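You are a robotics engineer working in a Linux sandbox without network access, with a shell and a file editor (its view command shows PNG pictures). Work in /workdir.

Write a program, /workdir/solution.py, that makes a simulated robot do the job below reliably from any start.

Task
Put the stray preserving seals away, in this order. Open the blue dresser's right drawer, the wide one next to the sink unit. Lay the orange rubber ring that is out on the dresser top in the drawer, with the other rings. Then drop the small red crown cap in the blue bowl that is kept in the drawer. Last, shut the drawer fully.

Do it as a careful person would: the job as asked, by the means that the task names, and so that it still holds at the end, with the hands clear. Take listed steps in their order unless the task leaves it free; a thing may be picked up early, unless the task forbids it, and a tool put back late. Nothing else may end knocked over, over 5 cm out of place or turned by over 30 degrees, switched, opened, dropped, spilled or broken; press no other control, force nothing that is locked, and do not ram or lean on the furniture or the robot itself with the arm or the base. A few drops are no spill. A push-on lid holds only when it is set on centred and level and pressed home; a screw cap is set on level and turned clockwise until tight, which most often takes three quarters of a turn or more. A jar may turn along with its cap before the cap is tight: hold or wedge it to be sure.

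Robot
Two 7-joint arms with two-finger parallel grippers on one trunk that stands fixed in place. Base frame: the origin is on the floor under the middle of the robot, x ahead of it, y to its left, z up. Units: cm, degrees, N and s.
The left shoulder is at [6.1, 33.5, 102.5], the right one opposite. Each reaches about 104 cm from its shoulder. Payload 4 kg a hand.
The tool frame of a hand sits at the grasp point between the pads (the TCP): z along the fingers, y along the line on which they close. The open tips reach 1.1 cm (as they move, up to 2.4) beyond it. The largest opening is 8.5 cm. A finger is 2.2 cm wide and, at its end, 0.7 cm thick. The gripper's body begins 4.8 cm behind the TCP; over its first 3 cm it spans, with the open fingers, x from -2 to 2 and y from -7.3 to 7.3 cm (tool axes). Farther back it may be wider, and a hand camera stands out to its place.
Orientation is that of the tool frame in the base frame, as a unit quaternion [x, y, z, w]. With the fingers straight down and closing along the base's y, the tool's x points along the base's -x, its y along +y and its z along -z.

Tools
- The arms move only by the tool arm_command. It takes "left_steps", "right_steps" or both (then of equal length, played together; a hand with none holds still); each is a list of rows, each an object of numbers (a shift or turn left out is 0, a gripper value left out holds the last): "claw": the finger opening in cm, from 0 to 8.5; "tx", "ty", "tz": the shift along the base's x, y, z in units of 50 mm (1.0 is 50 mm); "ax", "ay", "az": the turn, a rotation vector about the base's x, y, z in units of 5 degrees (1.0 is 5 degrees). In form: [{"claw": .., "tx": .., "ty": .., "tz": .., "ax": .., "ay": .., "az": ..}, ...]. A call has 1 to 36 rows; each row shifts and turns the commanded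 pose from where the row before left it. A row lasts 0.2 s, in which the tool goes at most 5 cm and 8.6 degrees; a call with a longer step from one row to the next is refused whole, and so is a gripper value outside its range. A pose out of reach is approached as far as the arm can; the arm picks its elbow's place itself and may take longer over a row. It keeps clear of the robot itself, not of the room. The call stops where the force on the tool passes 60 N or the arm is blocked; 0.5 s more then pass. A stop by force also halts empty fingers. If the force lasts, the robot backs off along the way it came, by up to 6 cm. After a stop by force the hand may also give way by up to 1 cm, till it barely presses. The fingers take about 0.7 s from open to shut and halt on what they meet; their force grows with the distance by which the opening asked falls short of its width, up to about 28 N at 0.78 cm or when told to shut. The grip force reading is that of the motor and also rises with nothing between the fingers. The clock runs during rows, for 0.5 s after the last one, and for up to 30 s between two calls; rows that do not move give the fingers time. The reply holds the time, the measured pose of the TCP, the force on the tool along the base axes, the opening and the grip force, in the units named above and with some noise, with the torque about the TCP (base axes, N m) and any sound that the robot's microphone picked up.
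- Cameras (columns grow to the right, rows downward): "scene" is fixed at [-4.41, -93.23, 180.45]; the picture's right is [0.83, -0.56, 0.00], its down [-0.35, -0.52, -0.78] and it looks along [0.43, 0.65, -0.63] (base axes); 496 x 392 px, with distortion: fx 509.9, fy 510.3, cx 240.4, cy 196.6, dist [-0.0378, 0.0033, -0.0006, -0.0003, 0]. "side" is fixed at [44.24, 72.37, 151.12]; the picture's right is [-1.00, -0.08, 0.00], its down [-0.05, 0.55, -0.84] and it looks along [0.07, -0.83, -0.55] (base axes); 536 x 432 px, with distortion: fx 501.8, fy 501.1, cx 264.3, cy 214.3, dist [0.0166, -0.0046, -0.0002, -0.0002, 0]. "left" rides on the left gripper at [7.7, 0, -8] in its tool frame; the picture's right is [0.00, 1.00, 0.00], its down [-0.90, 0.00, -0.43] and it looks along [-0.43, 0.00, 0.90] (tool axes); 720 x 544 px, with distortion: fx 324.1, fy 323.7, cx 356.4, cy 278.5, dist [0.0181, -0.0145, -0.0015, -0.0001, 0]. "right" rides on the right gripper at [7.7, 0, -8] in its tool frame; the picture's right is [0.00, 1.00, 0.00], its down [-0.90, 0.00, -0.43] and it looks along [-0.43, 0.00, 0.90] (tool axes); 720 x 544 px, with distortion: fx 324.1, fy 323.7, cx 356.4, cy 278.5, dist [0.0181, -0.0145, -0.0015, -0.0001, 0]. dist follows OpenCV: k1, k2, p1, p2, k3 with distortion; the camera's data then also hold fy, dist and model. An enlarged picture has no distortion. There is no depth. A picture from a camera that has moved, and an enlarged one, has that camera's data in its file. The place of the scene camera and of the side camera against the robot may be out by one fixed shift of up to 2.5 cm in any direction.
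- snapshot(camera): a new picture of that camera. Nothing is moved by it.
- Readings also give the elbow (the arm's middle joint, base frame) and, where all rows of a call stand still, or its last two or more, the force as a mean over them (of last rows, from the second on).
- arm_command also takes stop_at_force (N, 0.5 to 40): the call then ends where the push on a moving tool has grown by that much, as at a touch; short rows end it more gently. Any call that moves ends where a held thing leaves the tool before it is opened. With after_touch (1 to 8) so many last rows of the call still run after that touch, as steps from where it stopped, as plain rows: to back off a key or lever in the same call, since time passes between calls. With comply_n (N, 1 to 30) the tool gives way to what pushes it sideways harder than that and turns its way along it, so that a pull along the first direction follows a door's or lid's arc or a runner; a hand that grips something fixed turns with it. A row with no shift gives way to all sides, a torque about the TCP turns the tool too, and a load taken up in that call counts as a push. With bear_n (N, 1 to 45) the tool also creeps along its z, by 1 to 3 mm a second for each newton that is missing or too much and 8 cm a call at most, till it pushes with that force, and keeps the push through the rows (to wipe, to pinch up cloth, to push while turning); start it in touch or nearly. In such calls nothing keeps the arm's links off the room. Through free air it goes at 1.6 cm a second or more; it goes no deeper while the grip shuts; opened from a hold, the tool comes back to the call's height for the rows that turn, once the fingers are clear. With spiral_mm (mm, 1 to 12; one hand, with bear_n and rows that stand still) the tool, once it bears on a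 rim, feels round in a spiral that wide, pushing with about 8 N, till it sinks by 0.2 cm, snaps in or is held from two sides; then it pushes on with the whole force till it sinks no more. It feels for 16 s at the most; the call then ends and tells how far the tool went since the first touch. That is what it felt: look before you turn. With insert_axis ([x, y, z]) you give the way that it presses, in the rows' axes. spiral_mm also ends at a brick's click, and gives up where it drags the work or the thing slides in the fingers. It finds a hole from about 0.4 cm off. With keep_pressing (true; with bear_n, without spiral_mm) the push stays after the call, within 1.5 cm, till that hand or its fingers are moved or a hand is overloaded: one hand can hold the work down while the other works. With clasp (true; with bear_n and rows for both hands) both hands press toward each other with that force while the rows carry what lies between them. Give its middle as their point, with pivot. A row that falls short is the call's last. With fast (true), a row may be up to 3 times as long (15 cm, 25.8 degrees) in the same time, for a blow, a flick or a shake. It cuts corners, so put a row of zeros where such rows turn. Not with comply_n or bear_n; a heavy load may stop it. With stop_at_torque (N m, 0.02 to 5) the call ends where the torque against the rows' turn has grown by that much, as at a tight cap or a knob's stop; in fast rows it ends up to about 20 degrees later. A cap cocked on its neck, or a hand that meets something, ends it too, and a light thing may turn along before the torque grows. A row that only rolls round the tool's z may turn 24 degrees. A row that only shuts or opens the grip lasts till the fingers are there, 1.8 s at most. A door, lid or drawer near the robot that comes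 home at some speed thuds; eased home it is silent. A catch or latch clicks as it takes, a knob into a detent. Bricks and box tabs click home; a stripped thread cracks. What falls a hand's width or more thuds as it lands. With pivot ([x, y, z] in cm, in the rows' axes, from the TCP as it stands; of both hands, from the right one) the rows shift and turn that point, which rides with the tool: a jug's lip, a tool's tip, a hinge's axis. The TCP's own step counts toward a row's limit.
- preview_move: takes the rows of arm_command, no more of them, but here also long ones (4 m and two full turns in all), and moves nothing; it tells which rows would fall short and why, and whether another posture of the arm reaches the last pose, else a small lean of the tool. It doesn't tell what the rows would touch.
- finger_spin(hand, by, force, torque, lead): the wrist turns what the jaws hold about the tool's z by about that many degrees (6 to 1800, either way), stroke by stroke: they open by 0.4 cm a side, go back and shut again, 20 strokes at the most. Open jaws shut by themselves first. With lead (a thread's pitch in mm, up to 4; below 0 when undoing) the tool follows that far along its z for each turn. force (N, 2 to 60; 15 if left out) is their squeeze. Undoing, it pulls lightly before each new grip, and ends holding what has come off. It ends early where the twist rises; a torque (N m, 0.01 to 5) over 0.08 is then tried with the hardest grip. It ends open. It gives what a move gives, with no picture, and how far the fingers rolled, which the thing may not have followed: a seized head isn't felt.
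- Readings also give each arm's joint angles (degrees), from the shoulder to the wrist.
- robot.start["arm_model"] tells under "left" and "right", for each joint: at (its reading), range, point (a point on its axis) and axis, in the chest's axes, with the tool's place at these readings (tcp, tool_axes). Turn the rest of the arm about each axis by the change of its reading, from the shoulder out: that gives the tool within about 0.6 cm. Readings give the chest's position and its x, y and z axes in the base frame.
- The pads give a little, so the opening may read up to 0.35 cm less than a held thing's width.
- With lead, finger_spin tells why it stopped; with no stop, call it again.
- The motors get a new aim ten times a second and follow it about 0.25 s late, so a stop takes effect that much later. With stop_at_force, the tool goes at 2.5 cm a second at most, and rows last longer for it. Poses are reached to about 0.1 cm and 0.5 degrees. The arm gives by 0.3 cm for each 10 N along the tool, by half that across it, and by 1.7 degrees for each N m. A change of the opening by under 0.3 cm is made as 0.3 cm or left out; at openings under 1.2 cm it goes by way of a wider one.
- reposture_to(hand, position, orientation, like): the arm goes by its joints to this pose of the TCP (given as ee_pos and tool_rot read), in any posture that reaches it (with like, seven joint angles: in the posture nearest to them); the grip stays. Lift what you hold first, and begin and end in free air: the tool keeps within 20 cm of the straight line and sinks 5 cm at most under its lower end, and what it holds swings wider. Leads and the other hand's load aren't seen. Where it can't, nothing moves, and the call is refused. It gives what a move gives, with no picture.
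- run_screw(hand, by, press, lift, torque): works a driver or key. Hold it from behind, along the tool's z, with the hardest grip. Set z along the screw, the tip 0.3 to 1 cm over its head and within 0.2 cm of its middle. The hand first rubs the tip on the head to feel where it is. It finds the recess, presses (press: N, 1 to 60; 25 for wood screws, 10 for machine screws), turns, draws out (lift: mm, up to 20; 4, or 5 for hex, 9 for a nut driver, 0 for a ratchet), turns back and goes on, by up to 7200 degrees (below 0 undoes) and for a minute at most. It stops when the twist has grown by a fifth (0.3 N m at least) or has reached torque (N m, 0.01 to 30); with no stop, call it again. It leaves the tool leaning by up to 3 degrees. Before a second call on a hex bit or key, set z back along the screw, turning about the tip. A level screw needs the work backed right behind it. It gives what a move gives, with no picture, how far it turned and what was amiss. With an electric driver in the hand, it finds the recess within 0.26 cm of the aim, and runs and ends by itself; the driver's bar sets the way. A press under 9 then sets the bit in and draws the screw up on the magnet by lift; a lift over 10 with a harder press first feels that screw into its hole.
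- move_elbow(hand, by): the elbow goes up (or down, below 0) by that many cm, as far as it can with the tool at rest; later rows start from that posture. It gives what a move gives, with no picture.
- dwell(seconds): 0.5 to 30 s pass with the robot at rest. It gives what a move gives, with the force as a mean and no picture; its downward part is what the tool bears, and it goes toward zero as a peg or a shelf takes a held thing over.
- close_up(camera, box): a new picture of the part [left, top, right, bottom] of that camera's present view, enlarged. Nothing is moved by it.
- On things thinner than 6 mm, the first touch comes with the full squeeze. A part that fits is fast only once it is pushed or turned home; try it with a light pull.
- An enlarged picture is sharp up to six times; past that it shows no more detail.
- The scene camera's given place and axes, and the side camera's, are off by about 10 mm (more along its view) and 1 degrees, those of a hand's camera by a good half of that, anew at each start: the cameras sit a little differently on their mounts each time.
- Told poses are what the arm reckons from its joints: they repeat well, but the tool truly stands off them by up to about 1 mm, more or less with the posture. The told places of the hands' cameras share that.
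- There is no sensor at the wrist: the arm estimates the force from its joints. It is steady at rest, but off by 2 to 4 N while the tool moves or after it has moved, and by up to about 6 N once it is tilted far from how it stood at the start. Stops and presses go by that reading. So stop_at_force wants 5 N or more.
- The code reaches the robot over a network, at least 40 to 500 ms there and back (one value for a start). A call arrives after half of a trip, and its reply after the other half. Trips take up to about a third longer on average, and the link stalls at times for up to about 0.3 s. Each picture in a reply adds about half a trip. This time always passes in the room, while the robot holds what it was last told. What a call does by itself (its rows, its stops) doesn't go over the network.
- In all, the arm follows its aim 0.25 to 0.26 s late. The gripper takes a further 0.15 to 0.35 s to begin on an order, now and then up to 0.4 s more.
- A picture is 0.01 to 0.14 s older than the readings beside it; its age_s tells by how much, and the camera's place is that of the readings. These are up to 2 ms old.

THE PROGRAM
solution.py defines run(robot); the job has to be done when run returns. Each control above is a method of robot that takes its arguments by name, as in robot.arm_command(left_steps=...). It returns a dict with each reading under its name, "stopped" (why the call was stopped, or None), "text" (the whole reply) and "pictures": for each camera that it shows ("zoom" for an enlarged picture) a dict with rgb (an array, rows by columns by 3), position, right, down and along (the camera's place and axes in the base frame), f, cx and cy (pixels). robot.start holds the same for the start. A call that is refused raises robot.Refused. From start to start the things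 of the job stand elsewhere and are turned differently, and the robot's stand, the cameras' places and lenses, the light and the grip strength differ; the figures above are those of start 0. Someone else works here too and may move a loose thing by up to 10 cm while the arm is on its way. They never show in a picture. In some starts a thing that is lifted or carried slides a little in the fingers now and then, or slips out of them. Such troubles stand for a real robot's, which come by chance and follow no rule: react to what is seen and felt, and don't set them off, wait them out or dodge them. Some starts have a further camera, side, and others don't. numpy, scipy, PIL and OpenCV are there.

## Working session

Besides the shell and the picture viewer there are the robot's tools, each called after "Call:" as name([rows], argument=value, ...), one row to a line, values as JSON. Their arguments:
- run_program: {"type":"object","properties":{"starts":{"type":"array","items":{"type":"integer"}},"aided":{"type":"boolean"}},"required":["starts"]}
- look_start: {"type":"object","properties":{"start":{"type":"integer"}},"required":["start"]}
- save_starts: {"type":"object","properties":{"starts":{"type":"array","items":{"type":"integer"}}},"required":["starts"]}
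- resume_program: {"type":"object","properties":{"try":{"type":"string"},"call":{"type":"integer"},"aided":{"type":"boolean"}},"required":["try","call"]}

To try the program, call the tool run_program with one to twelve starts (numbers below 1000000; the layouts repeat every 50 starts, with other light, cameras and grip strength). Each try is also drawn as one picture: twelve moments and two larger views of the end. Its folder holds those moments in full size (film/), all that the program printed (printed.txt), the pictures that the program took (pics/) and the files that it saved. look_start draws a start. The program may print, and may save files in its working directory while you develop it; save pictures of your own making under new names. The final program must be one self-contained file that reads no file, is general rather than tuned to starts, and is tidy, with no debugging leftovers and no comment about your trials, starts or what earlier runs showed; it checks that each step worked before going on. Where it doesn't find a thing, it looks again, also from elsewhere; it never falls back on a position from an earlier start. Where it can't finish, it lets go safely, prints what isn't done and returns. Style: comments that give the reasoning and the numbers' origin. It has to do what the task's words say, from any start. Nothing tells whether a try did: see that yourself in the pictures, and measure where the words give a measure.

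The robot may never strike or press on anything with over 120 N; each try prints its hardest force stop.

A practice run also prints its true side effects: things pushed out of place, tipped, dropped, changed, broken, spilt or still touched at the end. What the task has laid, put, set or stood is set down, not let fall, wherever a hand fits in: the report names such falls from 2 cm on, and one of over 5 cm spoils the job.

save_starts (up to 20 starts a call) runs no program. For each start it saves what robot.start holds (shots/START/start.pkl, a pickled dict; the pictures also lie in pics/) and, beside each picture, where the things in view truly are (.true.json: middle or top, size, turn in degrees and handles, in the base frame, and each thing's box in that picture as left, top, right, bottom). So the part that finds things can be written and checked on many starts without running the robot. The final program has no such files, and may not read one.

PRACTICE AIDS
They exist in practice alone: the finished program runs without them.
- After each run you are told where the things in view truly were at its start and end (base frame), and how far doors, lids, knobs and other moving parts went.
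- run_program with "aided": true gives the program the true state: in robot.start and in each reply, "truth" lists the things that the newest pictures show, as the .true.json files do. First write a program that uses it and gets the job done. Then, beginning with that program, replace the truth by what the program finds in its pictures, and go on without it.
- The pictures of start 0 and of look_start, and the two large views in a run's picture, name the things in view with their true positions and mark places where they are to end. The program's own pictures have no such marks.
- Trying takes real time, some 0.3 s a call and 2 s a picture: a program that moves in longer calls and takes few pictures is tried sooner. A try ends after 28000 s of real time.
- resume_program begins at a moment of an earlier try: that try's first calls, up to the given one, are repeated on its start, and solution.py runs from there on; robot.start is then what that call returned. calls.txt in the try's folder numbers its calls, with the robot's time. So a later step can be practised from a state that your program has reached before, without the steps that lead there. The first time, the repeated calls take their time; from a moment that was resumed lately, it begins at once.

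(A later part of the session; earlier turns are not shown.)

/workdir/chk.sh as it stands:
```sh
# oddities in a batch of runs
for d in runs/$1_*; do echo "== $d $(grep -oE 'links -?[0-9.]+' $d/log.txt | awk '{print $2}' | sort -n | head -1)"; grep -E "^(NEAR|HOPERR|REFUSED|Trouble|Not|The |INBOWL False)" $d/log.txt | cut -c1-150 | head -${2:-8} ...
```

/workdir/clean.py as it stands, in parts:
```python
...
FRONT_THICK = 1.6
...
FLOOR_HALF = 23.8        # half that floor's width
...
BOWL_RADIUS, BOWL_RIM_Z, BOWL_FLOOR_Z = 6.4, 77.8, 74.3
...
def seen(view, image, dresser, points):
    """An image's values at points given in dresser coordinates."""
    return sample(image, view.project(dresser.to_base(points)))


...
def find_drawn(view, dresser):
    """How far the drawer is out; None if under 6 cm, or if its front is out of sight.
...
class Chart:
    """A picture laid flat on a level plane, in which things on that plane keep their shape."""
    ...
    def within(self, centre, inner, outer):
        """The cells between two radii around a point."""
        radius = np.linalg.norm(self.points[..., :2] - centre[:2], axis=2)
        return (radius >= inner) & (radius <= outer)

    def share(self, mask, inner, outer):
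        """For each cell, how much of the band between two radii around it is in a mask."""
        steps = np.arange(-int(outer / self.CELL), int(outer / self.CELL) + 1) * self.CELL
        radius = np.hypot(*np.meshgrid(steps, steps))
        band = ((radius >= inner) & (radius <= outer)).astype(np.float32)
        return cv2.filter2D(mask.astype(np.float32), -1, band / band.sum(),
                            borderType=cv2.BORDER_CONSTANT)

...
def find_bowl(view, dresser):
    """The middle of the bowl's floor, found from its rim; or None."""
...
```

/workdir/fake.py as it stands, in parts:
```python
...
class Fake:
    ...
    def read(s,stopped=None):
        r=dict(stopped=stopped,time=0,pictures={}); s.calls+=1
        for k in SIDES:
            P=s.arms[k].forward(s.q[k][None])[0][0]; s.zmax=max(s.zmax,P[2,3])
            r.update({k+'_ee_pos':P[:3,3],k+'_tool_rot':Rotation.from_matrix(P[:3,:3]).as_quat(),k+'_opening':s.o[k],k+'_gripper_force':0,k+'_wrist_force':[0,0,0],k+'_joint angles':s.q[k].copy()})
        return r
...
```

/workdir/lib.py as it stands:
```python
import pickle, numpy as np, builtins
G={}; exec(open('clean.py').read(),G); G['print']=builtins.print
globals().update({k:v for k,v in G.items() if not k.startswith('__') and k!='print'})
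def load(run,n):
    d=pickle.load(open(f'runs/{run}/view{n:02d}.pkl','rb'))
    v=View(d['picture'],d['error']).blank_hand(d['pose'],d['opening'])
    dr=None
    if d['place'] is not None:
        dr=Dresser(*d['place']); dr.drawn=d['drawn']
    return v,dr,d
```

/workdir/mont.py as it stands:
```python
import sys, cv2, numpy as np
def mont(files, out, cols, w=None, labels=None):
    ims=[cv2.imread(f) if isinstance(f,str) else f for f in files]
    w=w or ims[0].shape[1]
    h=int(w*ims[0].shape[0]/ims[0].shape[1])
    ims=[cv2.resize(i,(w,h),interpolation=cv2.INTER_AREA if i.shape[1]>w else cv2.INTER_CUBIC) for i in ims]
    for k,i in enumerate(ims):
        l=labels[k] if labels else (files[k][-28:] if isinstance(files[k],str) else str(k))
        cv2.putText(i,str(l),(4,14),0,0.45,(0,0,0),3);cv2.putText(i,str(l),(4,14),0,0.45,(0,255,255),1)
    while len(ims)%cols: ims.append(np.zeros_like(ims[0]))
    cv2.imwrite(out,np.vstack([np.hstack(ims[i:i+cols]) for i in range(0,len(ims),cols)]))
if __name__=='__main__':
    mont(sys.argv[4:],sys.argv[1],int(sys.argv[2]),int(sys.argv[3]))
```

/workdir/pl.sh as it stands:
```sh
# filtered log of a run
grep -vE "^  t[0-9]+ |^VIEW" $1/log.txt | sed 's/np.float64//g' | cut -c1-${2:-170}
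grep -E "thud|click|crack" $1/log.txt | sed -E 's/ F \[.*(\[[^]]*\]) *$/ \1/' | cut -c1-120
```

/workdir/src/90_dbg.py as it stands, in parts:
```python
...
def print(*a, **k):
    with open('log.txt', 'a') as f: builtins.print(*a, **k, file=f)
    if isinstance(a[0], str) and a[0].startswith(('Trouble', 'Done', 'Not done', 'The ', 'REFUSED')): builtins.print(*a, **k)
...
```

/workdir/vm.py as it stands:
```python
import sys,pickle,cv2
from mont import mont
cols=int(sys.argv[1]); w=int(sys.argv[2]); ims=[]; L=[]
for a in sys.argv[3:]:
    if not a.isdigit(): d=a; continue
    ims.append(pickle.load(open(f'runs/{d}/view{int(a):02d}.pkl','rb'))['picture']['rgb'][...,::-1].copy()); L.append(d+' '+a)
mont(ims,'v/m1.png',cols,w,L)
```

```bash
cd /workdir && grep -A8 "PUSHED 1" runs/013_start42/log.txt | cut -c1-250; grep -A8 "PUSHED 1" runs/013_start3/log.txt | cut -c1-250; python vm.py 2 720 013_start51 14 15 013_start42 13 14
```

```text
PUSHED 13.97
  t198 l tip [-85.45, 26.03, 111.81] F [-1.0, -0.1, -0.7] o 4.48 0.0 q [24, -14, 75, 91, 13, 92, 112] links 10.1 hop err 0.5  
  t201 r tip [-17.21, -0.01, 84.6] F [-1.5, 0.6, 0.3] o 0.0 15.4 q [62, 49, -2, 90, -128, -71, 40] links 13.5 hop err 1.9  
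  t202 r tip [-17.13, -0.04, 84.6] F [-1.2, 0.4, 0.1] o 0.0 15.9 q [62, 49, -2, 90, -128, -71, 40] links 13.5   
PLAN push the drawer right 0.14 best 0.14 (50, 0) (50, 0) [-8.0, 0.0, 81.0] [62, 49, -2, 90, -128, -71, 40] l2:1+0 r2:15+0
  t203 r tip [-17.18, 0.06, 79.56] F [-1.3, -0.1, 1.9] o 0.0 16.1 q [62, 55, -1, 91, -126, -67, 36] links 14.4   
  t207 r tip [-2.06, 0.13, 79.54] F [-4.7, 0.9, 1.6] o 0.0 11.3 q [48, 53, 4, 96, -117, -54, 40] links 17.9   
  t214 r tip [-0.71, 0.1, 79.59] F [-3.1, 0.2, 1.4] o 0.0 15.9 q [47, 52, 4, 96, -116, -53, 41] links 17.3 {'stop_at_force': 12} stopped in row 31 (right hand): the force on the tool changed by as much as was asked; the commanded pose now lies on the
FEEL True [-0.71, 0.1, 79.59]
PUSHED 14.16
  t192 l tip [-85.62, 15.62, 112.88] F [-0.8, -0.9, 1.9] o 8.51 0.1 q [20, 14, 109, 91, -13, 94, 28] links 10.1 hop err 0.2  
  t195 r tip [-17.36, -0.07, 84.57] F [1.1, -0.4, 1.0] o 0.0 28.7 q [65, 60, 12, 66, 40, 74, -121] links 13.1 hop err 0.2  
  t196 r tip [-17.4, 0.05, 84.63] F [0.6, -0.6, 1.3] o 0.0 27.9 q [65, 60, 12, 65, 40, 74, -121] links 13.1   
PLAN push the drawer right 0.07 best 0.07 (50, 0) (50, 0) [-8.0, -0.0, 81.0] [65, 60, 12, 65, 40, 74, -121] l2:0+0 r2:7+0
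  t197 r tip [-17.39, 0.03, 79.53] F [1.8, 0.2, -0.5] o 0.0 28.7 q [66, 64, 12, 66, 40, 70, -125] links 12.9   
  t201 r tip [-1.93, -0.05, 79.57] F [-0.8, 1.1, -0.2] o 0.0 29.2 q [53, 62, 16, 72, 44, 57, -119] links 17.7   
  t207 r tip [-0.76, -0.09, 79.59] F [0.9, -1.6, -0.5] o 0.0 28.0 q [52, 62, 16, 72, 44, 56, -118] links 17.1 {'stop_at_force': 12} stopped in row 25 (right hand): the force on the tool changed by as much as was asked; the commanded pose now lies on 
FEEL True [-0.76, -0.09, 79.59]
```

View /workdir/v/m1.png

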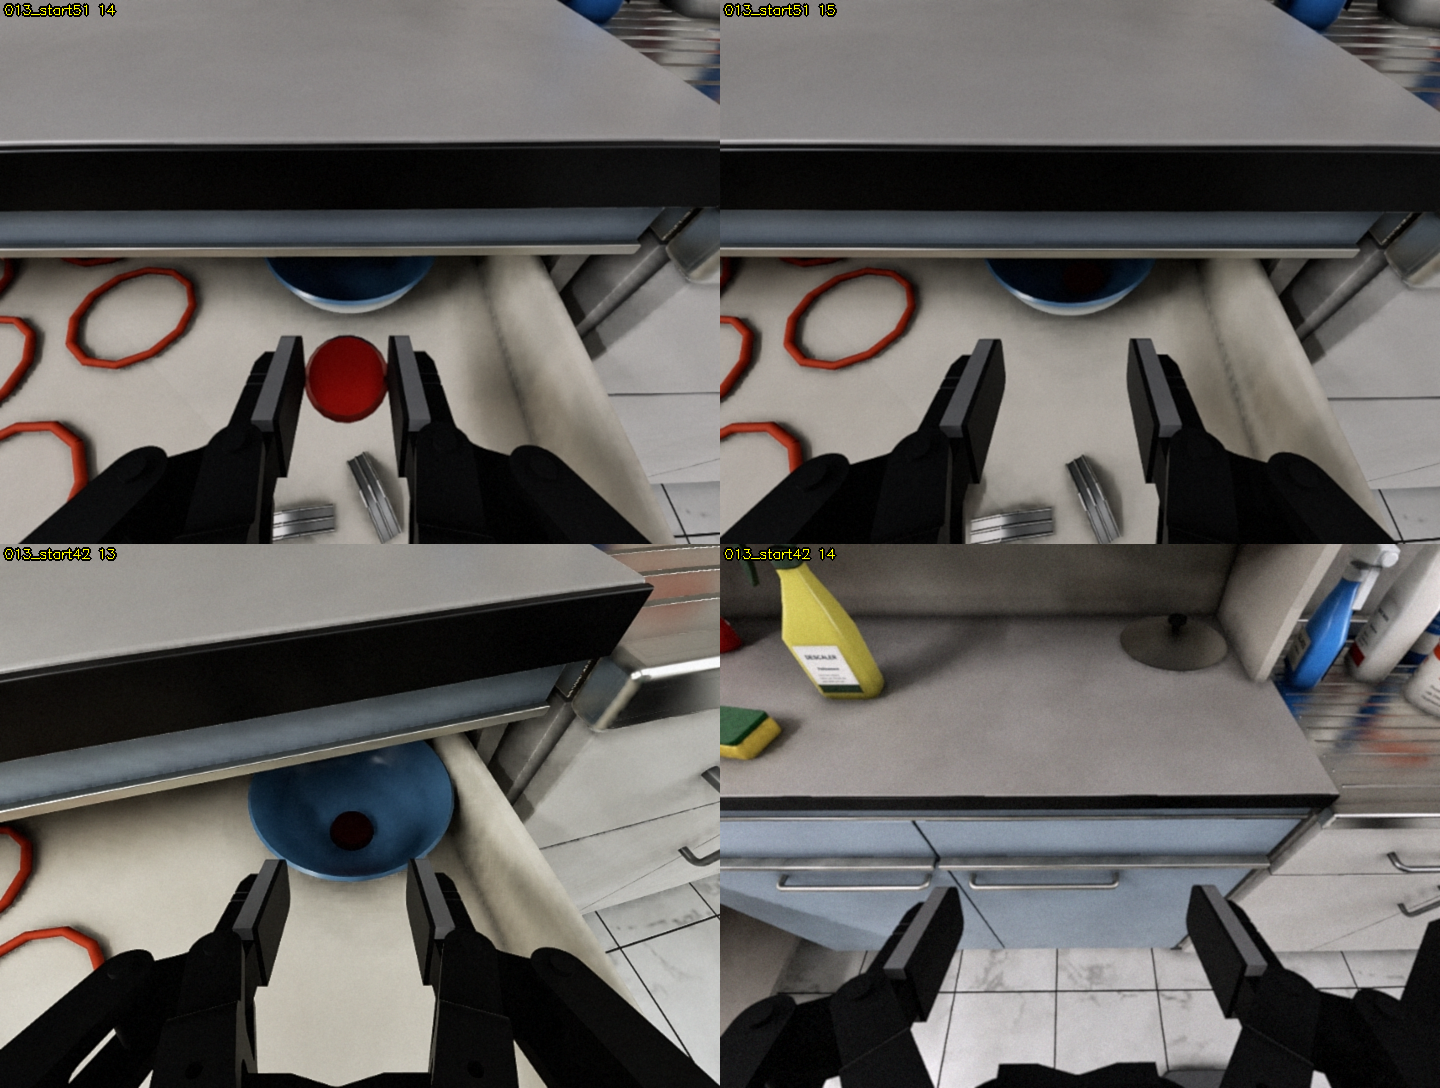

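Call:
run_program(starts=[104,105,106,107,108,109,110,111,112,114,115,117])

```text
start 104: the program ran to its end; ended at 226 s after 117 calls; force stops 0; side effects: none; picture: runs/014_start104/film.png
truly, at the start (base frame, cm): dresser right drawer middle [74.5, -14.1, 75.0], slid to 0.0 (shut 0.0, open 32.2); rubber jar ring middle [67.8, 21.7, 89.3], turned 167.0 degrees; red crown cap middle [64.9, -10.0, 89.3], turned -155.0 degrees; descaler spray middle [80.0, 25.6, 100.0], turned 180.0 degrees; descaler spray trigger middle [80.0, 28.7, 106.2], turned to -0.0 degrees (shut 0.0, open 22.0); sponge middle [68.6, 37.0, 90.6]
truly, at the end (base frame, cm): dresser right drawer middle [74.5, -14.1, 75.0], slid to -0.0 (shut 0.0, open 32.2); rubber jar ring middle [71.5, 2.6, 73.9], turned 179.0 degrees; red crown cap middle [89.6, -30.0, 74.3], turned -150.0 degrees
truly, parts that move: dresser right drawer slides from 0 (shut) to 322 (open) mm: 0 at the start, 0 to 309 on the way, -0 at the end; descaler spray trigger turns from 0 (shut) to 22 (open) degrees: -0 at the start, -0 to -0 on the way, -0 at the end; glass cleaner trigger turns from 0 (shut) to 22 (open) degrees: -0 at the start, -0 to -0 on the way, -0 at the end; sink drawer slides from 0 (shut) to 334 (open) mm: 0 at the start, 0 to 0 on the way, 0 at the end; sink left door turns from 0 (shut) to 95 (open) degrees: 0 at the start, 0 to 0 on the way, 0 at the end; dresser right door turns from 0 (shut) to 95 (open) degrees: 0 at the start, 0 to 0 on the way, 0 at the end; dresser upper left door turns from 0 (shut) to 95 (open) degrees: 0 at the start, 0 to 0 on the way, 0 at the end; pegs drawer slides from 0 (shut) to 130 (open) mm: 0 at the start, 0 to 0 on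 the way, 0 at the end
Done: the ring and the cap are put away and the drawer is shut.

start 105: the program ran to its end; ended at 206 s after 106 calls; force stops 0; side effects: none; picture: runs/014_start105/film.png
truly, at the start (base frame, cm): dresser right drawer middle [79.5, -9.2, 75.0], slid to 0.0 (shut 0.0, open 32.2); rubber jar ring middle [71.3, 20.3, 89.3], turned -134.0 degrees; red crown cap middle [78.1, 2.3, 89.3], turned -152.0 degrees
truly, at the end (base frame, cm): dresser right drawer middle [79.5, -9.2, 75.0], slid to -0.0 (shut 0.0, open 32.2); rubber jar ring middle [76.5, 8.0, 73.9], turned -120.0 degrees; red crown cap middle [94.4, -25.2, 74.3], turned -150.0 degrees
truly, parts that move: dresser right drawer slides from 0 (shut) to 322 (open) mm: 0 at the start, 0 to 308.3 on the way, -0 at the end; dresser right door turns from 0 (shut) to 95 (open) degrees: 0 at the start, 0 to 0 on the way, -0 at the end; descaler spray trigger turns from 0 (shut) to 22 (open) degrees: -0 at the start, -0 to -0 on the way, -0 at the end; dresser left drawer slides from 0 (shut) to 322 (open) mm: 0 at the start, 0 to 0 on the way, 0 at the end; glass cleaner trigger turns from 0 (shut) to 22 (open) degrees: -0 at the start, -0 to -0 on the way, -0 at the end; sink drawer slides from 0 (shut) to 334 (open) mm: 0 at the start, 0 to 0 on the way, 0 at the end; bike cleaner trigger turns from 0 (shut) to 22 (open) degrees: -0 at the start, -0 to -0 on the way, -0 at the end
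Done: the ring and the cap are put away and the drawer is shut.

start 106: the program ran to its end; ended at 234 s after 116 calls; force stops 0; side effects: none; picture: runs/014_start106/film.png
truly, at the start (base frame, cm): dresser right drawer middle [84.5, -24.2, 75.0], slid to 0.0 (shut 0.0, open 32.2); rubber jar ring middle [77.7, -9.6, 89.3], turned 36.0 degrees; red crown cap middle [96.7, -10.8, 89.3], turned 50.0 degrees
truly, at the end (base frame, cm): dresser right drawer middle [84.5, -24.2, 75.0], slid to -0.0 (shut 0.0, open 32.2); rubber jar ring middle [81.8, -7.2, 73.9], turned 43.0 degrees; red crown cap middle [96.6, -41.0, 74.3], turned 16.0 degrees
truly, parts that move: dresser right drawer slides from 0 (shut) to 322 (open) mm: 0 at the start, 0 to 307.9 on the way, -0 at the end; descaler spray trigger turns from 0 (shut) to 22 (open) degrees: -0 at the start, -0 to -0 on the way, -0 at the end; dresser right door turns from 0 (shut) to 95 (open) degrees: 0 at the start, 0 to 0 on the way, -0 at the end; dresser left drawer slides from 0 (shut) to 322 (open) mm: 0 at the start, 0 to 0 on the way, 0 at the end; dresser upper right door turns from 0 (shut) to 95 (open) degrees: 0 at the start, 0 to 0 on the way, 0 at the end; glass cleaner trigger turns from 0 (shut) to 22 (open) degrees: -0 at the start, -0 to -0 on the way, -0 at the end; sink drawer slides from 0 (shut) to 334 (open) mm: 0 at the start, 0 to 0 on the way, 0 at the end; bike cleaner trigger turns from 0 (shut) to 22 (open) degrees: -0 at the start, -0 to -0 on the way, -0 at the end
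Done: the ring and the cap are put away and the drawer is shut.

start 107: the program ran to its end; ended at 195 s after 100 calls; force stops 0; side effects: none; picture: runs/014_start107/film.png
truly, at the start (base frame, cm): dresser right drawer middle [79.5, -4.2, 75.0], slid to 0.0 (shut 0.0, open 32.2); rubber jar ring middle [68.7, 2.4, 89.3], turned -8.0 degrees; red crown cap middle [81.5, 5.7, 89.3], turned 58.0 degrees
truly, at the end (base frame, cm): dresser right drawer middle [79.5, -4.2, 75.0], slid to -0.0 (shut 0.0, open 32.2); rubber jar ring middle [76.8, 12.8, 73.9], turned -13.0 degrees; red crown cap middle [92.7, -18.9, 74.3], turned 48.0 degrees
truly, parts that move: dresser right drawer slides from 0 (shut) to 322 (open) mm: 0 at the start, 0 to 308.4 on the way, -0 at the end; dresser right door turns from 0 (shut) to 95 (open) degrees: 0 at the start, 0 to 0 on the way, -0 at the end; descaler spray trigger turns from 0 (shut) to 22 (open) degrees: -0 at the start, -0 to -0 on the way, -0 at the end; sink drawer slides from 0 (shut) to 334 (open) mm: 0 at the start, 0 to 0 on the way, 0 at the end
Done: the ring and the cap are put away and the drawer is shut.

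start 108: the program ran to its end; ended at 212 s after 103 calls; force stops 0; side effects: none; picture: runs/014_start108/film.png
truly, at the start (base frame, cm): dresser right drawer middle [84.5, 0.8, 75.0], slid to 0.0 (shut 0.0, open 32.2); rubber jar ring middle [73.9, 25.3, 89.3], turned 89.0 degrees; red crown cap middle [82.2, 8.9, 89.3], turned -153.0 degrees
truly, at the end (base frame, cm): dresser right drawer middle [84.5, 0.8, 75.0], slid to -0.0 (shut 0.0, open 32.2); rubber jar ring middle [82.3, 18.8, 73.9], turned 93.0 degrees; red crown cap middle [96.9, -12.4, 74.3], turned -153.0 degrees
truly, parts that move: dresser right drawer slides from 0 (shut) to 322 (open) mm: 0 at the start, 0 to 308.7 on the way, -0 at the end; dresser right door turns from 0 (shut) to 95 (open) degrees: 0 at the start, 0 to 0 on the way, -0 at the end; glass cleaner trigger turns from 0 (shut) to 22 (open) degrees: -0 at the start, -0 to -0 on the way, -0 at the end; sink drawer slides from 0 (shut) to 334 (open) mm: 0 at the start, 0 to 0 on the way, 0 at the end; descaler spray trigger turns from 0 (shut) to 22 (open) degrees: -0 at the start, -0 to -0 on the way, -0 at the end; dresser upper right door turns from 0 (shut) to 95 (open) degrees: 0 at the start, 0 to 0 on the way, 0 at the end; pegs drawer slides from 0 (shut) to 130 (open) mm: 0 at the start, 0 to 0 on the way, 0 at the end; dresser left drawer slides from 0 (shut) to 322 (open) mm: 0 at the start, 0 to 0 on the way, 0 at the end
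Done: the ring and the cap are put away and the drawer is shut.

start 109: the program ran to its end; ended at 263 s after 134 calls; force stops 0; side effects: none; picture: runs/014_start109/film.png
truly, at the start (base frame, cm): dresser right drawer middle [84.5, -4.2, 75.0], slid to 0.0 (shut 0.0, open 32.2); rubber jar ring middle [90.6, 3.4, 89.3], turned -174.0 degrees; red crown cap middle [72.2, 23.1, 89.3], turned 70.0 degrees
truly, at the end (base frame, cm): dresser right drawer middle [84.5, -4.2, 75.0], slid to -0.0 (shut 0.0, open 32.2); rubber jar ring middle [82.0, 12.9, 73.9], turned -167.0 degrees; red crown cap middle [102.8, -18.8, 74.3], turned 65.0 degrees
truly, parts that move: dresser right drawer slides from 0 (shut) to 322 (open) mm: 0 at the start, 0 to 307.2 on the way, -0 at the end; dresser right door turns from 0 (shut) to 95 (open) degrees: 0 at the start, 0 to 0 on the way, -0 at the end; glass cleaner trigger turns from 0 (shut) to 22 (open) degrees: -0 at the start, -0 to -0 on the way, -0 at the end; descaler spray trigger turns from 0 (shut) to 22 (open) degrees: -0 at the start, -0 to -0 on the way, -0 at the end; dresser upper right door turns from 0 (shut) to 95 (open) degrees: 0 at the start, 0 to 0 on the way, 0 at the end; dresser left drawer slides from 0 (shut) to 322 (open) mm: 0 at the start, 0 to 0 on the way, 0 at the end; sink drawer slides from 0 (shut) to 334 (open) mm: 0 at the start, 0 to 0 on the way, 0 at the end
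Trouble: the cap no longer lies where it was seen.
Done: the ring and the cap are put away and the drawer is shut.

start 110: the program ran to its end; ended at 272 s after 134 calls; force stops 0; side effects: none; picture: runs/014_start110/film.png
truly, at the start (base frame, cm): dresser right drawer middle [84.5, -14.2, 75.0], slid to 0.0 (shut 0.0, open 32.2); rubber jar ring middle [95.0, 9.0, 89.3], turned 102.0 degrees; red crown cap middle [80.6, -2.5, 89.3], turned -46.0 degrees
truly, at the end (base frame, cm): dresser right drawer middle [84.5, -14.2, 75.0], slid to -0.0 (shut 0.0, open 32.2); rubber jar ring middle [90.9, -21.1, 73.9], turned 105.0 degrees; red crown cap middle [99.5, -28.8, 74.3], turned -75.0 degrees; kernel bowl middle [100.5, -29.2, 75.7], turned -98.0 degrees
truly, parts that move: dresser right drawer slides from 0 (shut) to 322 (open) mm: 0 at the start, 0 to 308.5 on the way, -0 at the end; descaler spray trigger turns from 0 (shut) to 22 (open) degrees: -0 at the start, -0 to -0 on the way, -0 at the end; dresser left drawer slides from 0 (shut) to 322 (open) mm: 0 at the start, 0 to 0 on the way, 0 at the end; dresser right door turns from 0 (shut) to 95 (open) degrees: 0 at the start, 0 to 0 on the way, -0 at the end; dresser upper right door turns from 0 (shut) to 95 (open) degrees: 0 at the start, 0 to 0 on the way, 0 at the end; glass cleaner trigger turns from 0 (shut) to 22 (open) degrees: -0 at the start, -0 to -0 on the way, -0 at the end; sink drawer slides from 0 (shut) to 334 (open) mm: 0 at the start, 0 to 0 on the way, 0 at the end
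Done: the ring and the cap are put away and the drawer is shut.

start 111: the program ran to its end; ended at 250 s after 125 calls; force stops 0; side effects: none; picture: runs/014_start111/film.png
truly, at the start (base frame, cm): dresser right drawer middle [89.5, -4.2, 75.0], slid to 0.0 (shut 0.0, open 32.2); rubber jar ring middle [82.1, 25.4, 89.3], turned -83.0 degrees; red crown cap middle [94.8, 13.1, 89.3], turned 86.0 degrees
truly, at the end (base frame, cm): dresser right drawer middle [89.5, -4.2, 75.0], slid to -0.0 (shut 0.0, open 32.2); rubber jar ring middle [86.7, 13.0, 73.9], turned -75.0 degrees; red crown cap middle [100.6, -19.0, 74.3], turned 85.0 degrees
truly, parts that move: dresser right drawer slides from 0 (shut) to 322 (open) mm: 0 at the start, 0 to 308.2 on the way, -0 at the end; dresser right door turns from 0 (shut) to 95 (open) degrees: 0 at the start, 0 to 0 on the way, -0 at the end; descaler spray trigger turns from 0 (shut) to 22 (open) degrees: -0 at the start, -0 to -0 on the way, -0 at the end; dresser upper right door turns from 0 (shut) to 95 (open) degrees: 0 at the start, 0 to 0 on the way, 0 at the end; dresser upper left door turns from 0 (shut) to 95 (open) degrees: 0 at the start, 0 to 0 on the way, 0 at the end; dresser left drawer slides from 0 (shut) to 322 (open) mm: 0 at the start, 0 to 0 on the way, 0 at the end; glass cleaner trigger turns from 0 (shut) to 22 (open) degrees: -0 at the start, -0 to -0 on the way, -0 at the end
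Done: the ring and the cap are put away and the drawer is shut.

start 112: the program ran to its end; ended at 304 s after 135 calls; force stops 0; side effects: none; picture: runs/014_start112/film.png
truly, at the start (base frame, cm): dresser right drawer middle [84.5, -9.2, 75.0], slid to 0.0 (shut 0.0, open 32.2); rubber jar ring middle [92.9, 15.9, 89.3], turned -5.0 degrees; red crown cap middle [80.5, 4.6, 89.3], turned -1.0 degrees
truly, at the end (base frame, cm): dresser right drawer middle [84.5, -9.2, 75.0], slid to -0.0 (shut 0.0, open 32.2); rubber jar ring middle [81.4, 7.4, 73.9], turned 32.0 degrees; red crown cap middle [102.0, -24.5, 74.3], turned -26.0 degrees
truly, parts that move: dresser right drawer slides from 0 (shut) to 322 (open) mm: 0 at the start, 0 to 308.3 on the way, -0 at the end; dresser right door turns from 0 (shut) to 95 (open) degrees: 0 at the start, 0 to 0 on the way, 0 at the end; dresser upper right door turns from 0 (shut) to 95 (open) degrees: 0 at the start, 0 to 0 on the way, 0 at the end; descaler spray trigger turns from 0 (shut) to 22 (open) degrees: -0 at the start, -0 to -0 on the way, -0 at the end; dresser left drawer slides from 0 (shut) to 322 (open) mm: 0 at the start, 0 to 0 on the way, 0 at the end
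Done: the ring and the cap are put away and the drawer is shut.

start 114: the program ran to its end; ended at 212 s after 112 calls; force stops 0; side effects: none; picture: runs/014_start114/film.png
truly, at the start (base frame, cm): dresser right drawer middle [79.5, -4.2, 75.0], slid to 0.0 (shut 0.0, open 32.2); rubber jar ring middle [77.3, 6.4, 89.3], turned 179.0 degrees; red crown cap middle [80.0, -5.0, 89.3], turned 34.0 degrees
truly, at the end (base frame, cm): dresser right drawer middle [79.5, -4.2, 75.0], slid to -0.0 (shut 0.0, open 32.2); rubber jar ring middle [77.3, 13.7, 73.9], turned -177.0 degrees; red crown cap middle [96.8, -20.3, 74.3], turned 37.0 degrees
truly, parts that move: dresser right drawer slides from 0 (shut) to 322 (open) mm: 0 at the start, 0 to 308.7 on the way, -0 at the end; dresser right door turns from 0 (shut) to 95 (open) degrees: 0 at the start, 0 to 0 on the way, -0 at the end; descaler spray trigger turns from 0 (shut) to 22 (open) degrees: -0 at the start, -0 to -0 on the way, -0 at the end; dresser left drawer slides from 0 (shut) to 322 (open) mm: 0 at the start, 0 to 0 on the way, 0 at the end; pegs drawer slides from 0 (shut) to 130 (open) mm: 0 at the start, 0 to 0 on the way, 0 at the end; glass cleaner trigger turns from 0 (shut) to 22 (open) degrees: -0 at the start, -0 to -0 on the way, -0 at the end
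Done: the ring and the cap are put away and the drawer is shut.

start 115: the program ran to its end; ended at 300 s after 143 calls; force stops 0; side effects: none; picture: runs/014_start115/film.png
truly, at the start (base frame, cm): dresser right drawer middle [84.5, -9.1, 75.0], slid to 0.0 (shut 0.0, open 32.2); rubber jar ring middle [79.2, -10.5, 89.3], turned 23.0 degrees; red crown cap middle [90.9, 7.3, 89.3], turned -136.0 degrees
truly, at the end (base frame, cm): dresser right drawer middle [84.5, -9.1, 75.0], slid to -0.0 (shut 0.0, open 32.2); rubber jar ring middle [92.3, -16.2, 73.9], turned 30.0 degrees; red crown cap middle [104.2, -22.7, 74.3], turned -123.0 degrees
truly, parts that move: dresser right drawer slides from 0 (shut) to 322 (open) mm: 0 at the start, 0 to 308.6 on the way, -0 at the end; descaler spray trigger turns from 0 (shut) to 22 (open) degrees: -0 at the start, -0 to -0 on the way, -0 at the end; dresser right door turns from 0 (shut) to 95 (open) degrees: 0 at the start, 0 to 0 on the way, -0 at the end; dresser upper right door turns from 0 (shut) to 95 (open) degrees: 0 at the start, 0 to 0 on the way, 0 at the end; glass cleaner trigger turns from 0 (shut) to 22 (open) degrees: -0 at the start, -0 to -0 on the way, -0 at the end; sink drawer slides from 0 (shut) to 334 (open) mm: 0 at the start, 0 to 0 on the way, 0 at the end; dresser left drawer slides from 0 (shut) to 322 (open) mm: 0 at the start, 0 to 0 on the way, 0 at the end
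Trouble: the cap slipped out of the fingers.
Trouble: the cap was not seen in the bowl.
Done: the ring and the cap are put away and the drawer is shut.

start 117: the program ran to its end; ended at 279 s after 145 calls; force stops 0; side effects: none; picture: runs/014_start117/film.png
truly, at the start (base frame, cm): dresser right drawer middle [79.5, 0.8, 75.0], slid to 0.0 (shut 0.0, open 32.2); rubber jar ring middle [88.5, 10.1, 89.3], turned 97.0 degrees; red crown cap middle [74.9, 13.8, 89.3], turned 1.0 degrees
truly, at the end (base frame, cm): dresser right drawer middle [79.5, 0.8, 75.0], slid to -0.0 (shut 0.0, open 32.2); rubber jar ring middle [86.8, -6.2, 73.9], turned 105.0 degrees; red crown cap middle [96.7, -14.1, 74.3], turned 171.0 degrees
truly, parts that move: dresser right drawer slides from 0 (shut) to 322 (open) mm: 0 at the start, 0 to 308 on the way, -0 at the end; descaler spray trigger turns from 0 (shut) to 22 (open) degrees: -0 at the start, -0 to -0 on the way, -0 at the end; dresser right door turns from 0 (shut) to 95 (open) degrees: 0 at the start, 0 to 0 on the way, -0 at the end; pegs drawer slides from 0 (shut) to 130 (open) mm: 0 at the start, 0 to 0 on the way, 0 at the end; glass cleaner trigger turns from 0 (shut) to 22 (open) degrees: -0 at the start, -0 to -0 on the way, -0 at the end; sink drawer slides from 0 (shut) to 334 (open) mm: 0 at the start, 0 to 0 on the way, 0 at the end; dresser upper left door turns from 0 (shut) to 95 (open) degrees: 0 at the start, 0 to 0 on the way, 0 at the end; labels drawer slides from 0 (shut) to 130 (open) mm: 0 at the start, 0 to 0 on the way, 0 at the end
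Trouble: the cap slipped out of the fingers.
Done: the ring and the cap are put away and the drawer is shut.
```

```bash
cd /workdir && sh chk.sh 014; sh pl.sh runs/014_start115 | cut -c1-130; sh pl.sh runs/014_start117 | tail -32 | cut -c1-130
```

```text
== runs/014_start104 4.1
== runs/014_start105 6.4
== runs/014_start106 4.4
== runs/014_start107 5.7
  t187 r tip [-0.67, 9.04, 79.57] ['thud']
== runs/014_start108 3.6
  t203 l tip [-0.66, 0.14, 79.58] ['thud']
== runs/014_start109 3.6
Trouble: the cap no longer lies where it was seen.
== runs/014_start110 1.1
== runs/014_start111 3.4
== runs/014_start112 4.7
== runs/014_start114 4.6
HOPERR 9.58 [19.0, -2.0, 40.0, 84.0, 12.0, 92.0, 122.0] [10.0, -1.0, 31.0, 84.0, 12.0, 92.0, 122.0]
  t205 l tip [-0.78, 0.06, 79.57] ['thud']
== runs/014_start115 4.5
Trouble: the cap slipped out of the fingers.
INBOWL False view 16
Trouble: the cap was not seen in the bowl.
== runs/014_start117 3.8
Trouble: the cap slipped out of the fingers.
DRESSER [69.6, -9.05, -0.11] {'left': [0.29, 0.18, 0.28, -0.04, -0.14, 0.32], 'right': [-0.48, 0.32, 1.2, -0.31, -0.02, 0.16]}
PLAN the drawer's rail left 2.65 best 2.65 (90, 15) (90, 15) [-14.0, -1.0, 72.0] [68, 92, 0, 65, 96, 88, 113] r2:119+0 l2:134+0
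FEEL True [-0.4, -0.03, 71.8]
GRIP 1.22
RAIL [69.48, -9.05, -0.11]
PLAN the drawer's front left 4.19 best 4.19 (10, 0) (10, 0) [-28.0, -0.0, 89.0] [30, 63, -34, 37, 38, 79, 129] r2:2+0 l3:89+64
FEEL False [-4.08, -0.05, 80.95]
PLAN look at the drawer right 2.16 best 2.16 (28, 0) (28, 0) [-32.0, 0.0, 104.0] [-14, 30, -99, 113, -120, -79, 79] l2:131+0 r2:25
DRAWN 30.85 view 3
BOWL [2.07, -13.5, 74.3] view 3
SURVEY 30.78 5 bowl [2.07, -13.5, 74.3] [[-19.5, 14.8], [-18.5, 17.8], [-22.5, 13.8], [-8.0, -7.2], [-21.5, 17.3]]
PLAN look at the dresser top right 0.44 best 0.44 (60, 0) (60, 0) [-23.0, 5.0, 108.0] [11, 26, -70, 117, -89, -79, 58] l2:0+0 r2:5
FOUND the ring [9.55, -1.22, 89.0] view 4
PLAN the ring right 3.08 best 3.08 (20, -15) (20, -15) [-9.0, -11.0, 88.0] [3, 62, -65, 44, -110, -83, 123] l2:0+0 r2:107+0
AIM [9.69, -1.35, 89.0] view 5
AIM [9.69, -1.35, 89.0] view 6
FEEL True [9.31, -5.53, 89.37]
GRIP 0.61
FEEL True [-8.03, -11.32, 74.03]
AIM [-8.05, -7.05, 73.6] view 8
PLAN look at the dresser top right 0.51 best 0.51 (60, 0) (60, 0) [-23.0, 5.0, 108.0] [11, 26, -70, 117, -90, -79, 58] l2:0+0 r2:6
FOUND the cap [20.92, 16.52, 89.0] view 9
PLAN the cap right 5.41 best 5.41 (57, 0) (45, 0) [-1.0, -14.0, 79.0] [23, 70, -48, 47, -74, -55, 96] l2:0+-0 r2:98+0
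AIM [21.16, 16.5, 89.0] view 10
AIM [21.2, 16.5, 89.0] view 11
FEEL True [21.85, 16.47, 89.92]
GRIP 3.04
Trouble: the cap slipped out of the fingers.
PLAN look at the dresser top right 0.56 best 0.56 (60, 0) (60, 0) [-23.0, 5.0, 108.0] [16, 21, -61, 117, -92, -72, 59] l2:0+-0 r2:
FOUND the cap [6.05, -12.49, 89.0] view 12
PLAN the cap right 3.73 best 3.73 (10, 0) (45, 0) [-1.0, -14.0, 79.0] [-7, 63, -70, 41, -116, -90, 148] l2:0+-0 r2:131+0
AIM [6.42, -12.83, 89.0] view 13
AIM [6.5, -12.83, 89.0] view 14
FEEL True [6.68, -12.84, 89.21]
GRIP 3.08
BOWL [2.33, -13.71, 74.3] view 15
INBOWL False view 16
Trouble: the cap was not seen in the bowl.
PLAN look at the dresser top right 0.85 best 0.85 (60, 0) (60, 0) [-23.0, 5.0, 108.0] [11, 27, -72, 117, -90, -80, 59] l2:0+0 r2:6
PLAN look at the drawer right 0.54 best 0.54 (28, 0) (28, 0) [-32.0, 0.0, 104.0] [-14, 30, -98, 112, -120, -79, 79] l2:0+0 r2:51+0
INBOWL True view 18
FOUND the cap [2.07, -13.5, 74.3] view 18
PLAN push the drawer left 1.52 best 1.52 (50, 0) (50, 0) [-22.0, 0.0, 81.0] [56, 51, -44, 110, 89, 82, 30] r2:166+0 l3:182+23
PUSHED 13.97
PLAN push the drawer left 0.12 best 0.12 (50, 0) (50, 0) [-8.0, 0.0, 81.0] [41, 52, -37, 101, 98, 68, 46] r2:0+0 l2:13+0
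FEEL True [-0.71, 0.1, 79.58]
PUSHED 0.01
PLAN look at the dresser top right 1.56 best 1.56 (60, 0) (60, 0) [-23.0, 5.0, 108.0] [11, 26, -71, 117, -90, -79, 58] l3:173+29 r
DRAWN None view 19
Done: the ring and the cap are put away and the drawer is shut.
PLAN the ring right 2.83 best 2.83 (30, 0) (30, 0) [-9.0, -11.0, 88.0] [20, 46, -37, 70, 56, 58, -68] l2:1+0 r2:60+0
AIM [4.92, 4.87, 89.0] view 9
AIM [4.85, 4.91, 89.0] view 10
FEEL True [5.64, 0.76, 89.43]
GRIP 0.61
FEEL True [-7.54, -11.22, 74.05]
AIM [-8.58, -7.13, 73.6] view 12
PLAN look at the dresser top right 0.64 best 0.64 (60, 0) (60, 0) [-23.0, 5.0, 108.0] [55, 23, -29, 104, 77, 74, -120] l2:1+0 r2:6
FOUND the cap [10.1, 12.75, 89.0] view 13
PLAN the cap left 4.41 best 4.41 (30, 0) (58, 0) [-1.0, -15.0, 79.0] [8, 39, -22, 77, 39, 42, -46] r2:125+0 l2:205+0
AIM [10.32, 12.97, 89.0] view 14
AIM [10.35, 12.95, 89.0] view 15
FEEL True [11.05, 13.02, 89.63]
GRIP 3.08
Trouble: the cap slipped out of the fingers.
PLAN look at the dresser top left 1.03 best 1.03 (60, 0) (60, 0) [-23.0, 5.0, 108.0] [21, 13, -59, 123, 82, 70, -125] r2:0+0 l2:11
FOUND the cap [12.05, 2.62, 89.0] view 16
PLAN the cap left 3.56 best 3.56 (40, 0) (58, 0) [-1.0, -15.0, 79.0] [6, 53, -55, 76, 85, 59, -80] r2:1+0 l2:79+0
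AIM [12.12, 2.77, 89.0] view 17
AIM [12.14, 2.73, 89.0] view 18
FEEL True [12.9, 2.72, 89.79]
GRIP 3.08
BOWL [1.6, -15.25, 74.3] view 19
INBOWL True view 20
PLAN push the drawer left 1.5 best 1.5 (50, 0) (50, 0) [-22.0, -18.0, 81.0] [64, 58, -47, 94, 87, 90, -144] r2:1+0 l3:39+6
PUSHED 14.16
PLAN push the drawer left 0.65 best 0.65 (50, 0) (50, 0) [-8.0, -9.0, 81.0] [42, 52, -42, 107, 98, 75, -140] r2:1+0 l2:22+0
FEEL True [-0.68, -8.91, 79.58]
PUSHED 0.0
PLAN look at the dresser top left 0.63 best 0.63 (60, 0) (60, 0) [-23.0, 5.0, 108.0] [20, 13, -59, 123, 82, 70, -124] r2:1+0 l2:67
DRAWN None view 21
Done: the ring and the cap are put away and the drawer is shut.
```

```bash
cd /workdir && grep -B6 -A2 "links 1\.[0-9] " runs/014_start110/log.txt | cut -c1-170; python vm.py 2 720 014_start115 15 16 014_start117 20 014_start109 20
```

```text
  t29 l tip [-0.53, 6.97, 71.81] F [4.0, -0.6, -2.0] o 1.2 42.8 q [60, 95, 5, 55, 100, 79, 118] links 13.9   
GRIP 1.2
  t32 l tip [-8.94, 7.01, 71.81] F [6.5, -1.4, -2.1] o 1.2 42.4 q [67, 92, 3, 66, 97, 84, 111] links 6.6   
  t33 l tip [-9.13, 6.97, 71.83] F [4.7, -1.1, -2.0] o 3.17 0.0 q [67, 92, 3, 66, 97, 84, 111] links 6.5   
  t34 l tip [-11.53, 6.97, 71.88] F [3.6, -0.0, -2.1] o 3.17 0.0 q [68, 92, 1, 68, 96, 87, 110] links 4.6   
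RAIL [69.47, -14.29, 0.07]
  t38 l tip [-15.96, 11.69, 68.62] F [3.4, -2.0, -1.7] o 3.17 0.2 q [72, 92, 3, 74, 86, 85, 109] links 1.1 hop err 0.9  
  t40 l tip [-14.34, 36.84, 85.14] F [3.6, -0.0, -2.5] o 3.17 0.1 q [63, 82, 22, 83, 58, 88, 117] links 14.0 hop err 1.2  
  t42 l tip [-28.08, 53.62, 95.06] F [6.7, 1.4, -1.3] o 3.17 0.1 q [54, 71, 42, 92, 30, 92, 123] links 9.5 hop err 3.4  
```

View /workdir/v/m1.png

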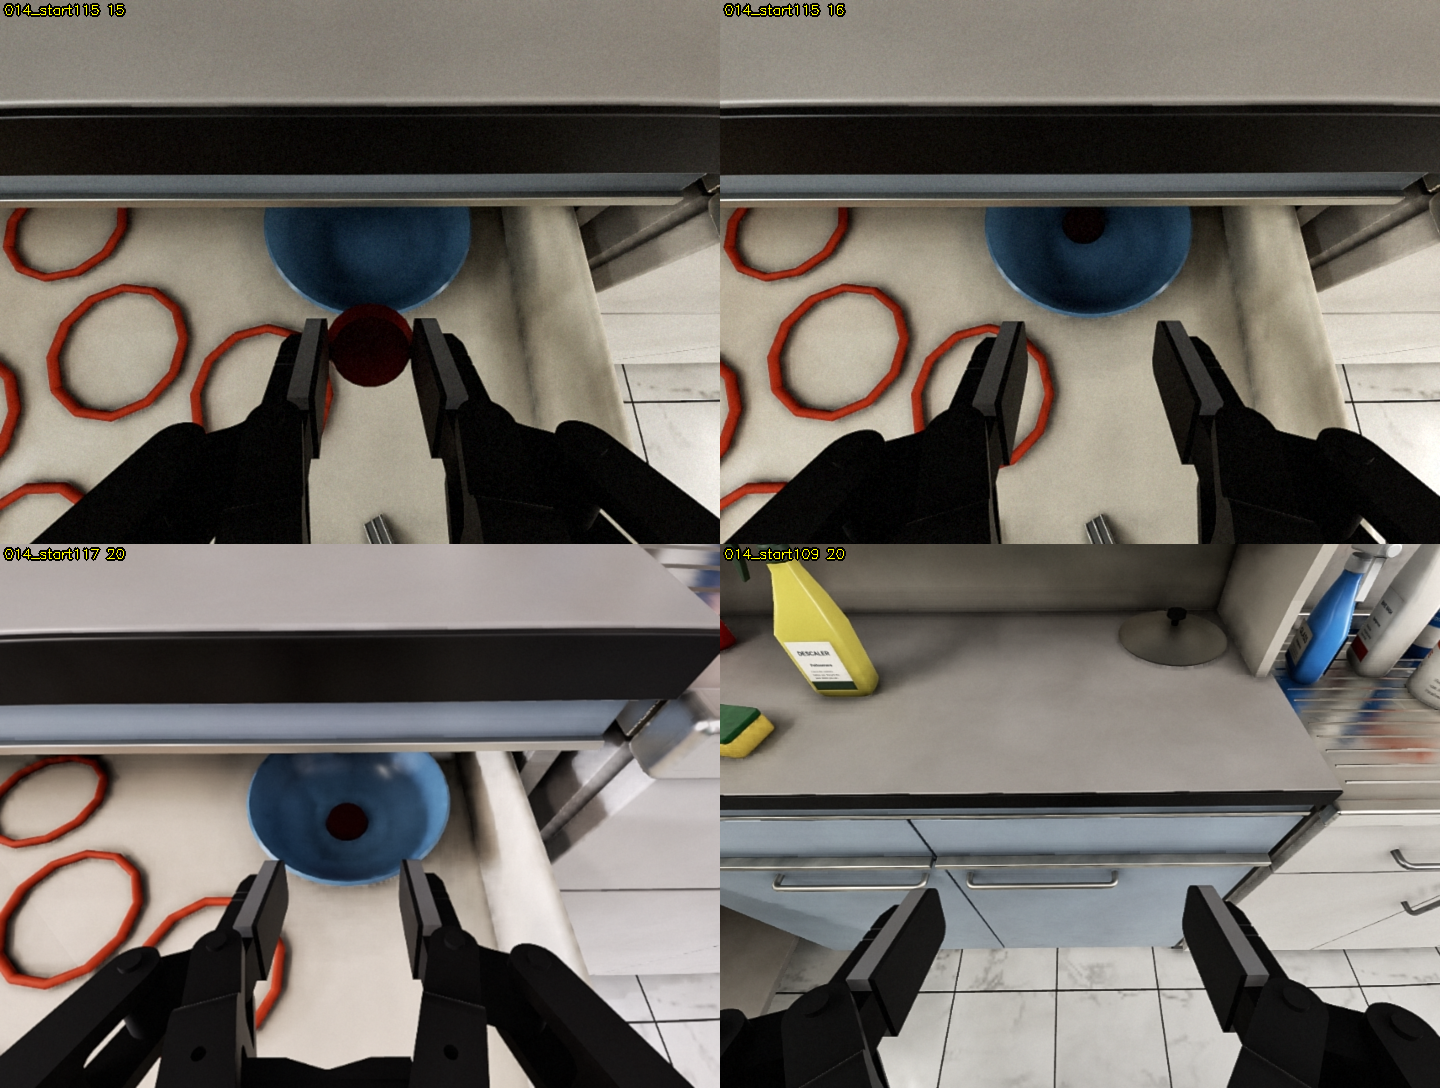

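```bash
cd /workdir && cat > t12.py <<'EOF'
from lib import *
import glob,re,cv2,os
def bowl2(view,dresser):
    chart = Chart(view, dresser, BOWL_RIM_Z)
    def mean(values,band): return chart.share(np.where(chart.known,values,0),*band)/np.maximum(chart.share(chart.known,*band),0.05)
    R_=BOWL_RADIUS
    inner,rim,outer=(R_-1.0,R_-0.3),(R_-0.5,R_+0.1),(R_+0.1,R_+0.7)
    darker=mean(chart.light,outer)-mean(chart.light,inner)
    blue=mean(chart.blue,rim)
    sc=darker*blue*(chart.share(chart.known,*inner)>0.18)*(blue>0.6)
    sc[~((chart.points[...,0]>FRONT_THICK-dresser.drawn)&(np.abs(chart.points[...,1])<FLOOR_HALF))]=0
    k=np.unravel_index(sc.argmax(),sc.shape)
    return np.round(chart.points[k][:2],1).tolist(),round(float(darker[k]),2),round(float(blue[k]),2)
if __name__=='__main__':
  for run,tr in (('011_start48',(10.9,-16.1)),('011_start1',(6.7,-13.6)),('011_start41',(-0.9,-13.7))):
    for n in (3,4,5):
      v,dr,d=load(run,n)
      if n==3: dr.drawn=find_drawn(v,dr)
      b=find_bowl(v,dr)
      print(run,n,tr,b is not None and np.round(b[:2],1).tolist(),bowl2(v,dr))
  for run in sorted(glob.glob('runs/01[34]_*')):
    log=open(run+'/log.txt').read(); run=run[5:]; out=[]
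    for m in re.finditer(r'^BOWL (.*) view (\d+)',log,re.M):
        v,dr,d=load(run,int(m[2])); out.append((np.round(eval(m[1])[:2],1).tolist(),bowl2(v,dr))); bowl=np.array(eval(m[1]))
        if len(out)==1: b0=bowl
    reds=[]
    for n in [3]+[int(m[1]) for m in re.finditer(r'^INBOWL .* view (\d+)',log,re.M)]:
        v,dr,d=load(run,n); c=Chart(v,dr,BOWL_RIM_Z); r=seen(v,v.red,dr,c.points)[c.known&c.within(b0,0,BOWL_RADIUS-1)]
        reds.append([round(float(np.sum(r>t)*c.CELL**2),1) for t in (0,0.1,0.2,0.33)])
    print(run[4:],*out,'|',*reds)
EOF
python t12.py
```

```text
011_start48 3 (10.9, -16.1) False ([-40.0, -30.0], 2.48, 0.0)
011_start48 4 (10.9, -16.1) False ([11.0, -16.2], 0.77, 0.79)
011_start48 5 (10.9, -16.1) False ([-40.0, -30.0], 0.0, -0.0)
011_start1 3 (6.7, -13.6) [6.1, -13.5] ([6.5, -13.4], 1.3, 0.97)
011_start1 4 (6.7, -13.6) [5.2, -13.5] ([6.8, -12.9], 0.53, 0.67)
011_start1 5 (6.7, -13.6) [6.3, -13.7] ([6.9, -13.7], 1.02, 1.0)
011_start41 3 (-0.9, -13.7) [-1.4, -13.6] ([-1.2, -13.5], 0.34, 0.87)
011_start41 4 (-0.9, -13.7) [-1.1, -13.7] ([-1.0, -12.9], 0.06, 0.6)
011_start41 5 (-0.9, -13.7) [-1.3, -13.7] ([-1.2, -13.5], 0.31, 0.79)
start13 ([-1.4, -17.5], ([-0.9, -17.3], 0.45, 0.91)) ([-1.2, -17.4], ([-9.0, -13.1], 0.45, 0.84)) | [0.0, 0.0, 0.0, 0.0] [5.2, 5.0, 4.9, 4.7]
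start16 ([2.8, -17.0], ([3.5, -16.7], 0.81, 0.98)) ([2.6, -16.9], ([-7.2, -16.4], 0.56, 0.9)) | [0.0, 0.0, 0.0, 0.0] [5.1, 4.7, 4.3, 3.6]
start23 ([-3.7, -16.1], ([-3.6, -16.8], 0.44, 0.61)) ([-3.7, -16.1], ([-12.1, -13.8], 0.38, 0.83)) | [0.0, 0.0, 0.0, 0.0] [5.0, 5.0, 4.7, 4.6]
start26 ([0.8, -15.0], ([9.2, -15.8], 0.27, 0.95)) ([0.9, -15.1], ([9.5, -15.5], 0.45, 0.88)) | [0.0, 0.0, 0.0, 0.0] [5.0, 4.8, 4.7, 4.4]
start3 ([1.4, -14.9], ([1.8, -14.4], 0.4, 0.79)) ([1.3, -15.2], ([-7.5, -14.9], 0.5, 0.82)) | [0.0, 0.0, 0.0, 0.0] [4.9, 4.5, 4.0, 3.0]
start41 ([-0.5, -13.6], ([-0.3, -13.5], 0.4, 0.89)) ([-0.7, -13.6], ([-9.4, -14.0], 0.32, 0.78)) | [0.0, 0.0, 0.0, 0.0] [4.9, 4.7, 4.5, 4.4]
start42 ([1.6, -17.6], ([2.3, -17.6], 0.53, 0.95)) ([1.8, -17.8], ([-1.9, -19.4], 0.42, 0.64)) | [0.1, 0.0, 0.0, 0.0] [6.3, 4.6, 4.3, 3.8]Traceback (most recent call last):
  File "/workdir/t12.py", line 28, in <module>
    v,dr,d=load(run,n); c=Chart(v,dr,BOWL_RIM_Z); r=seen(v,v.red,dr,c.points)[c.known&c.within(b0,0,BOWL_RADIUS-1)]
                          ~~~~~^^^^^^^^^^^^^^^^^
  File "<string>", line 698, in __init__
AttributeError: 'NoneType' object has no attribute 'to_base'
```

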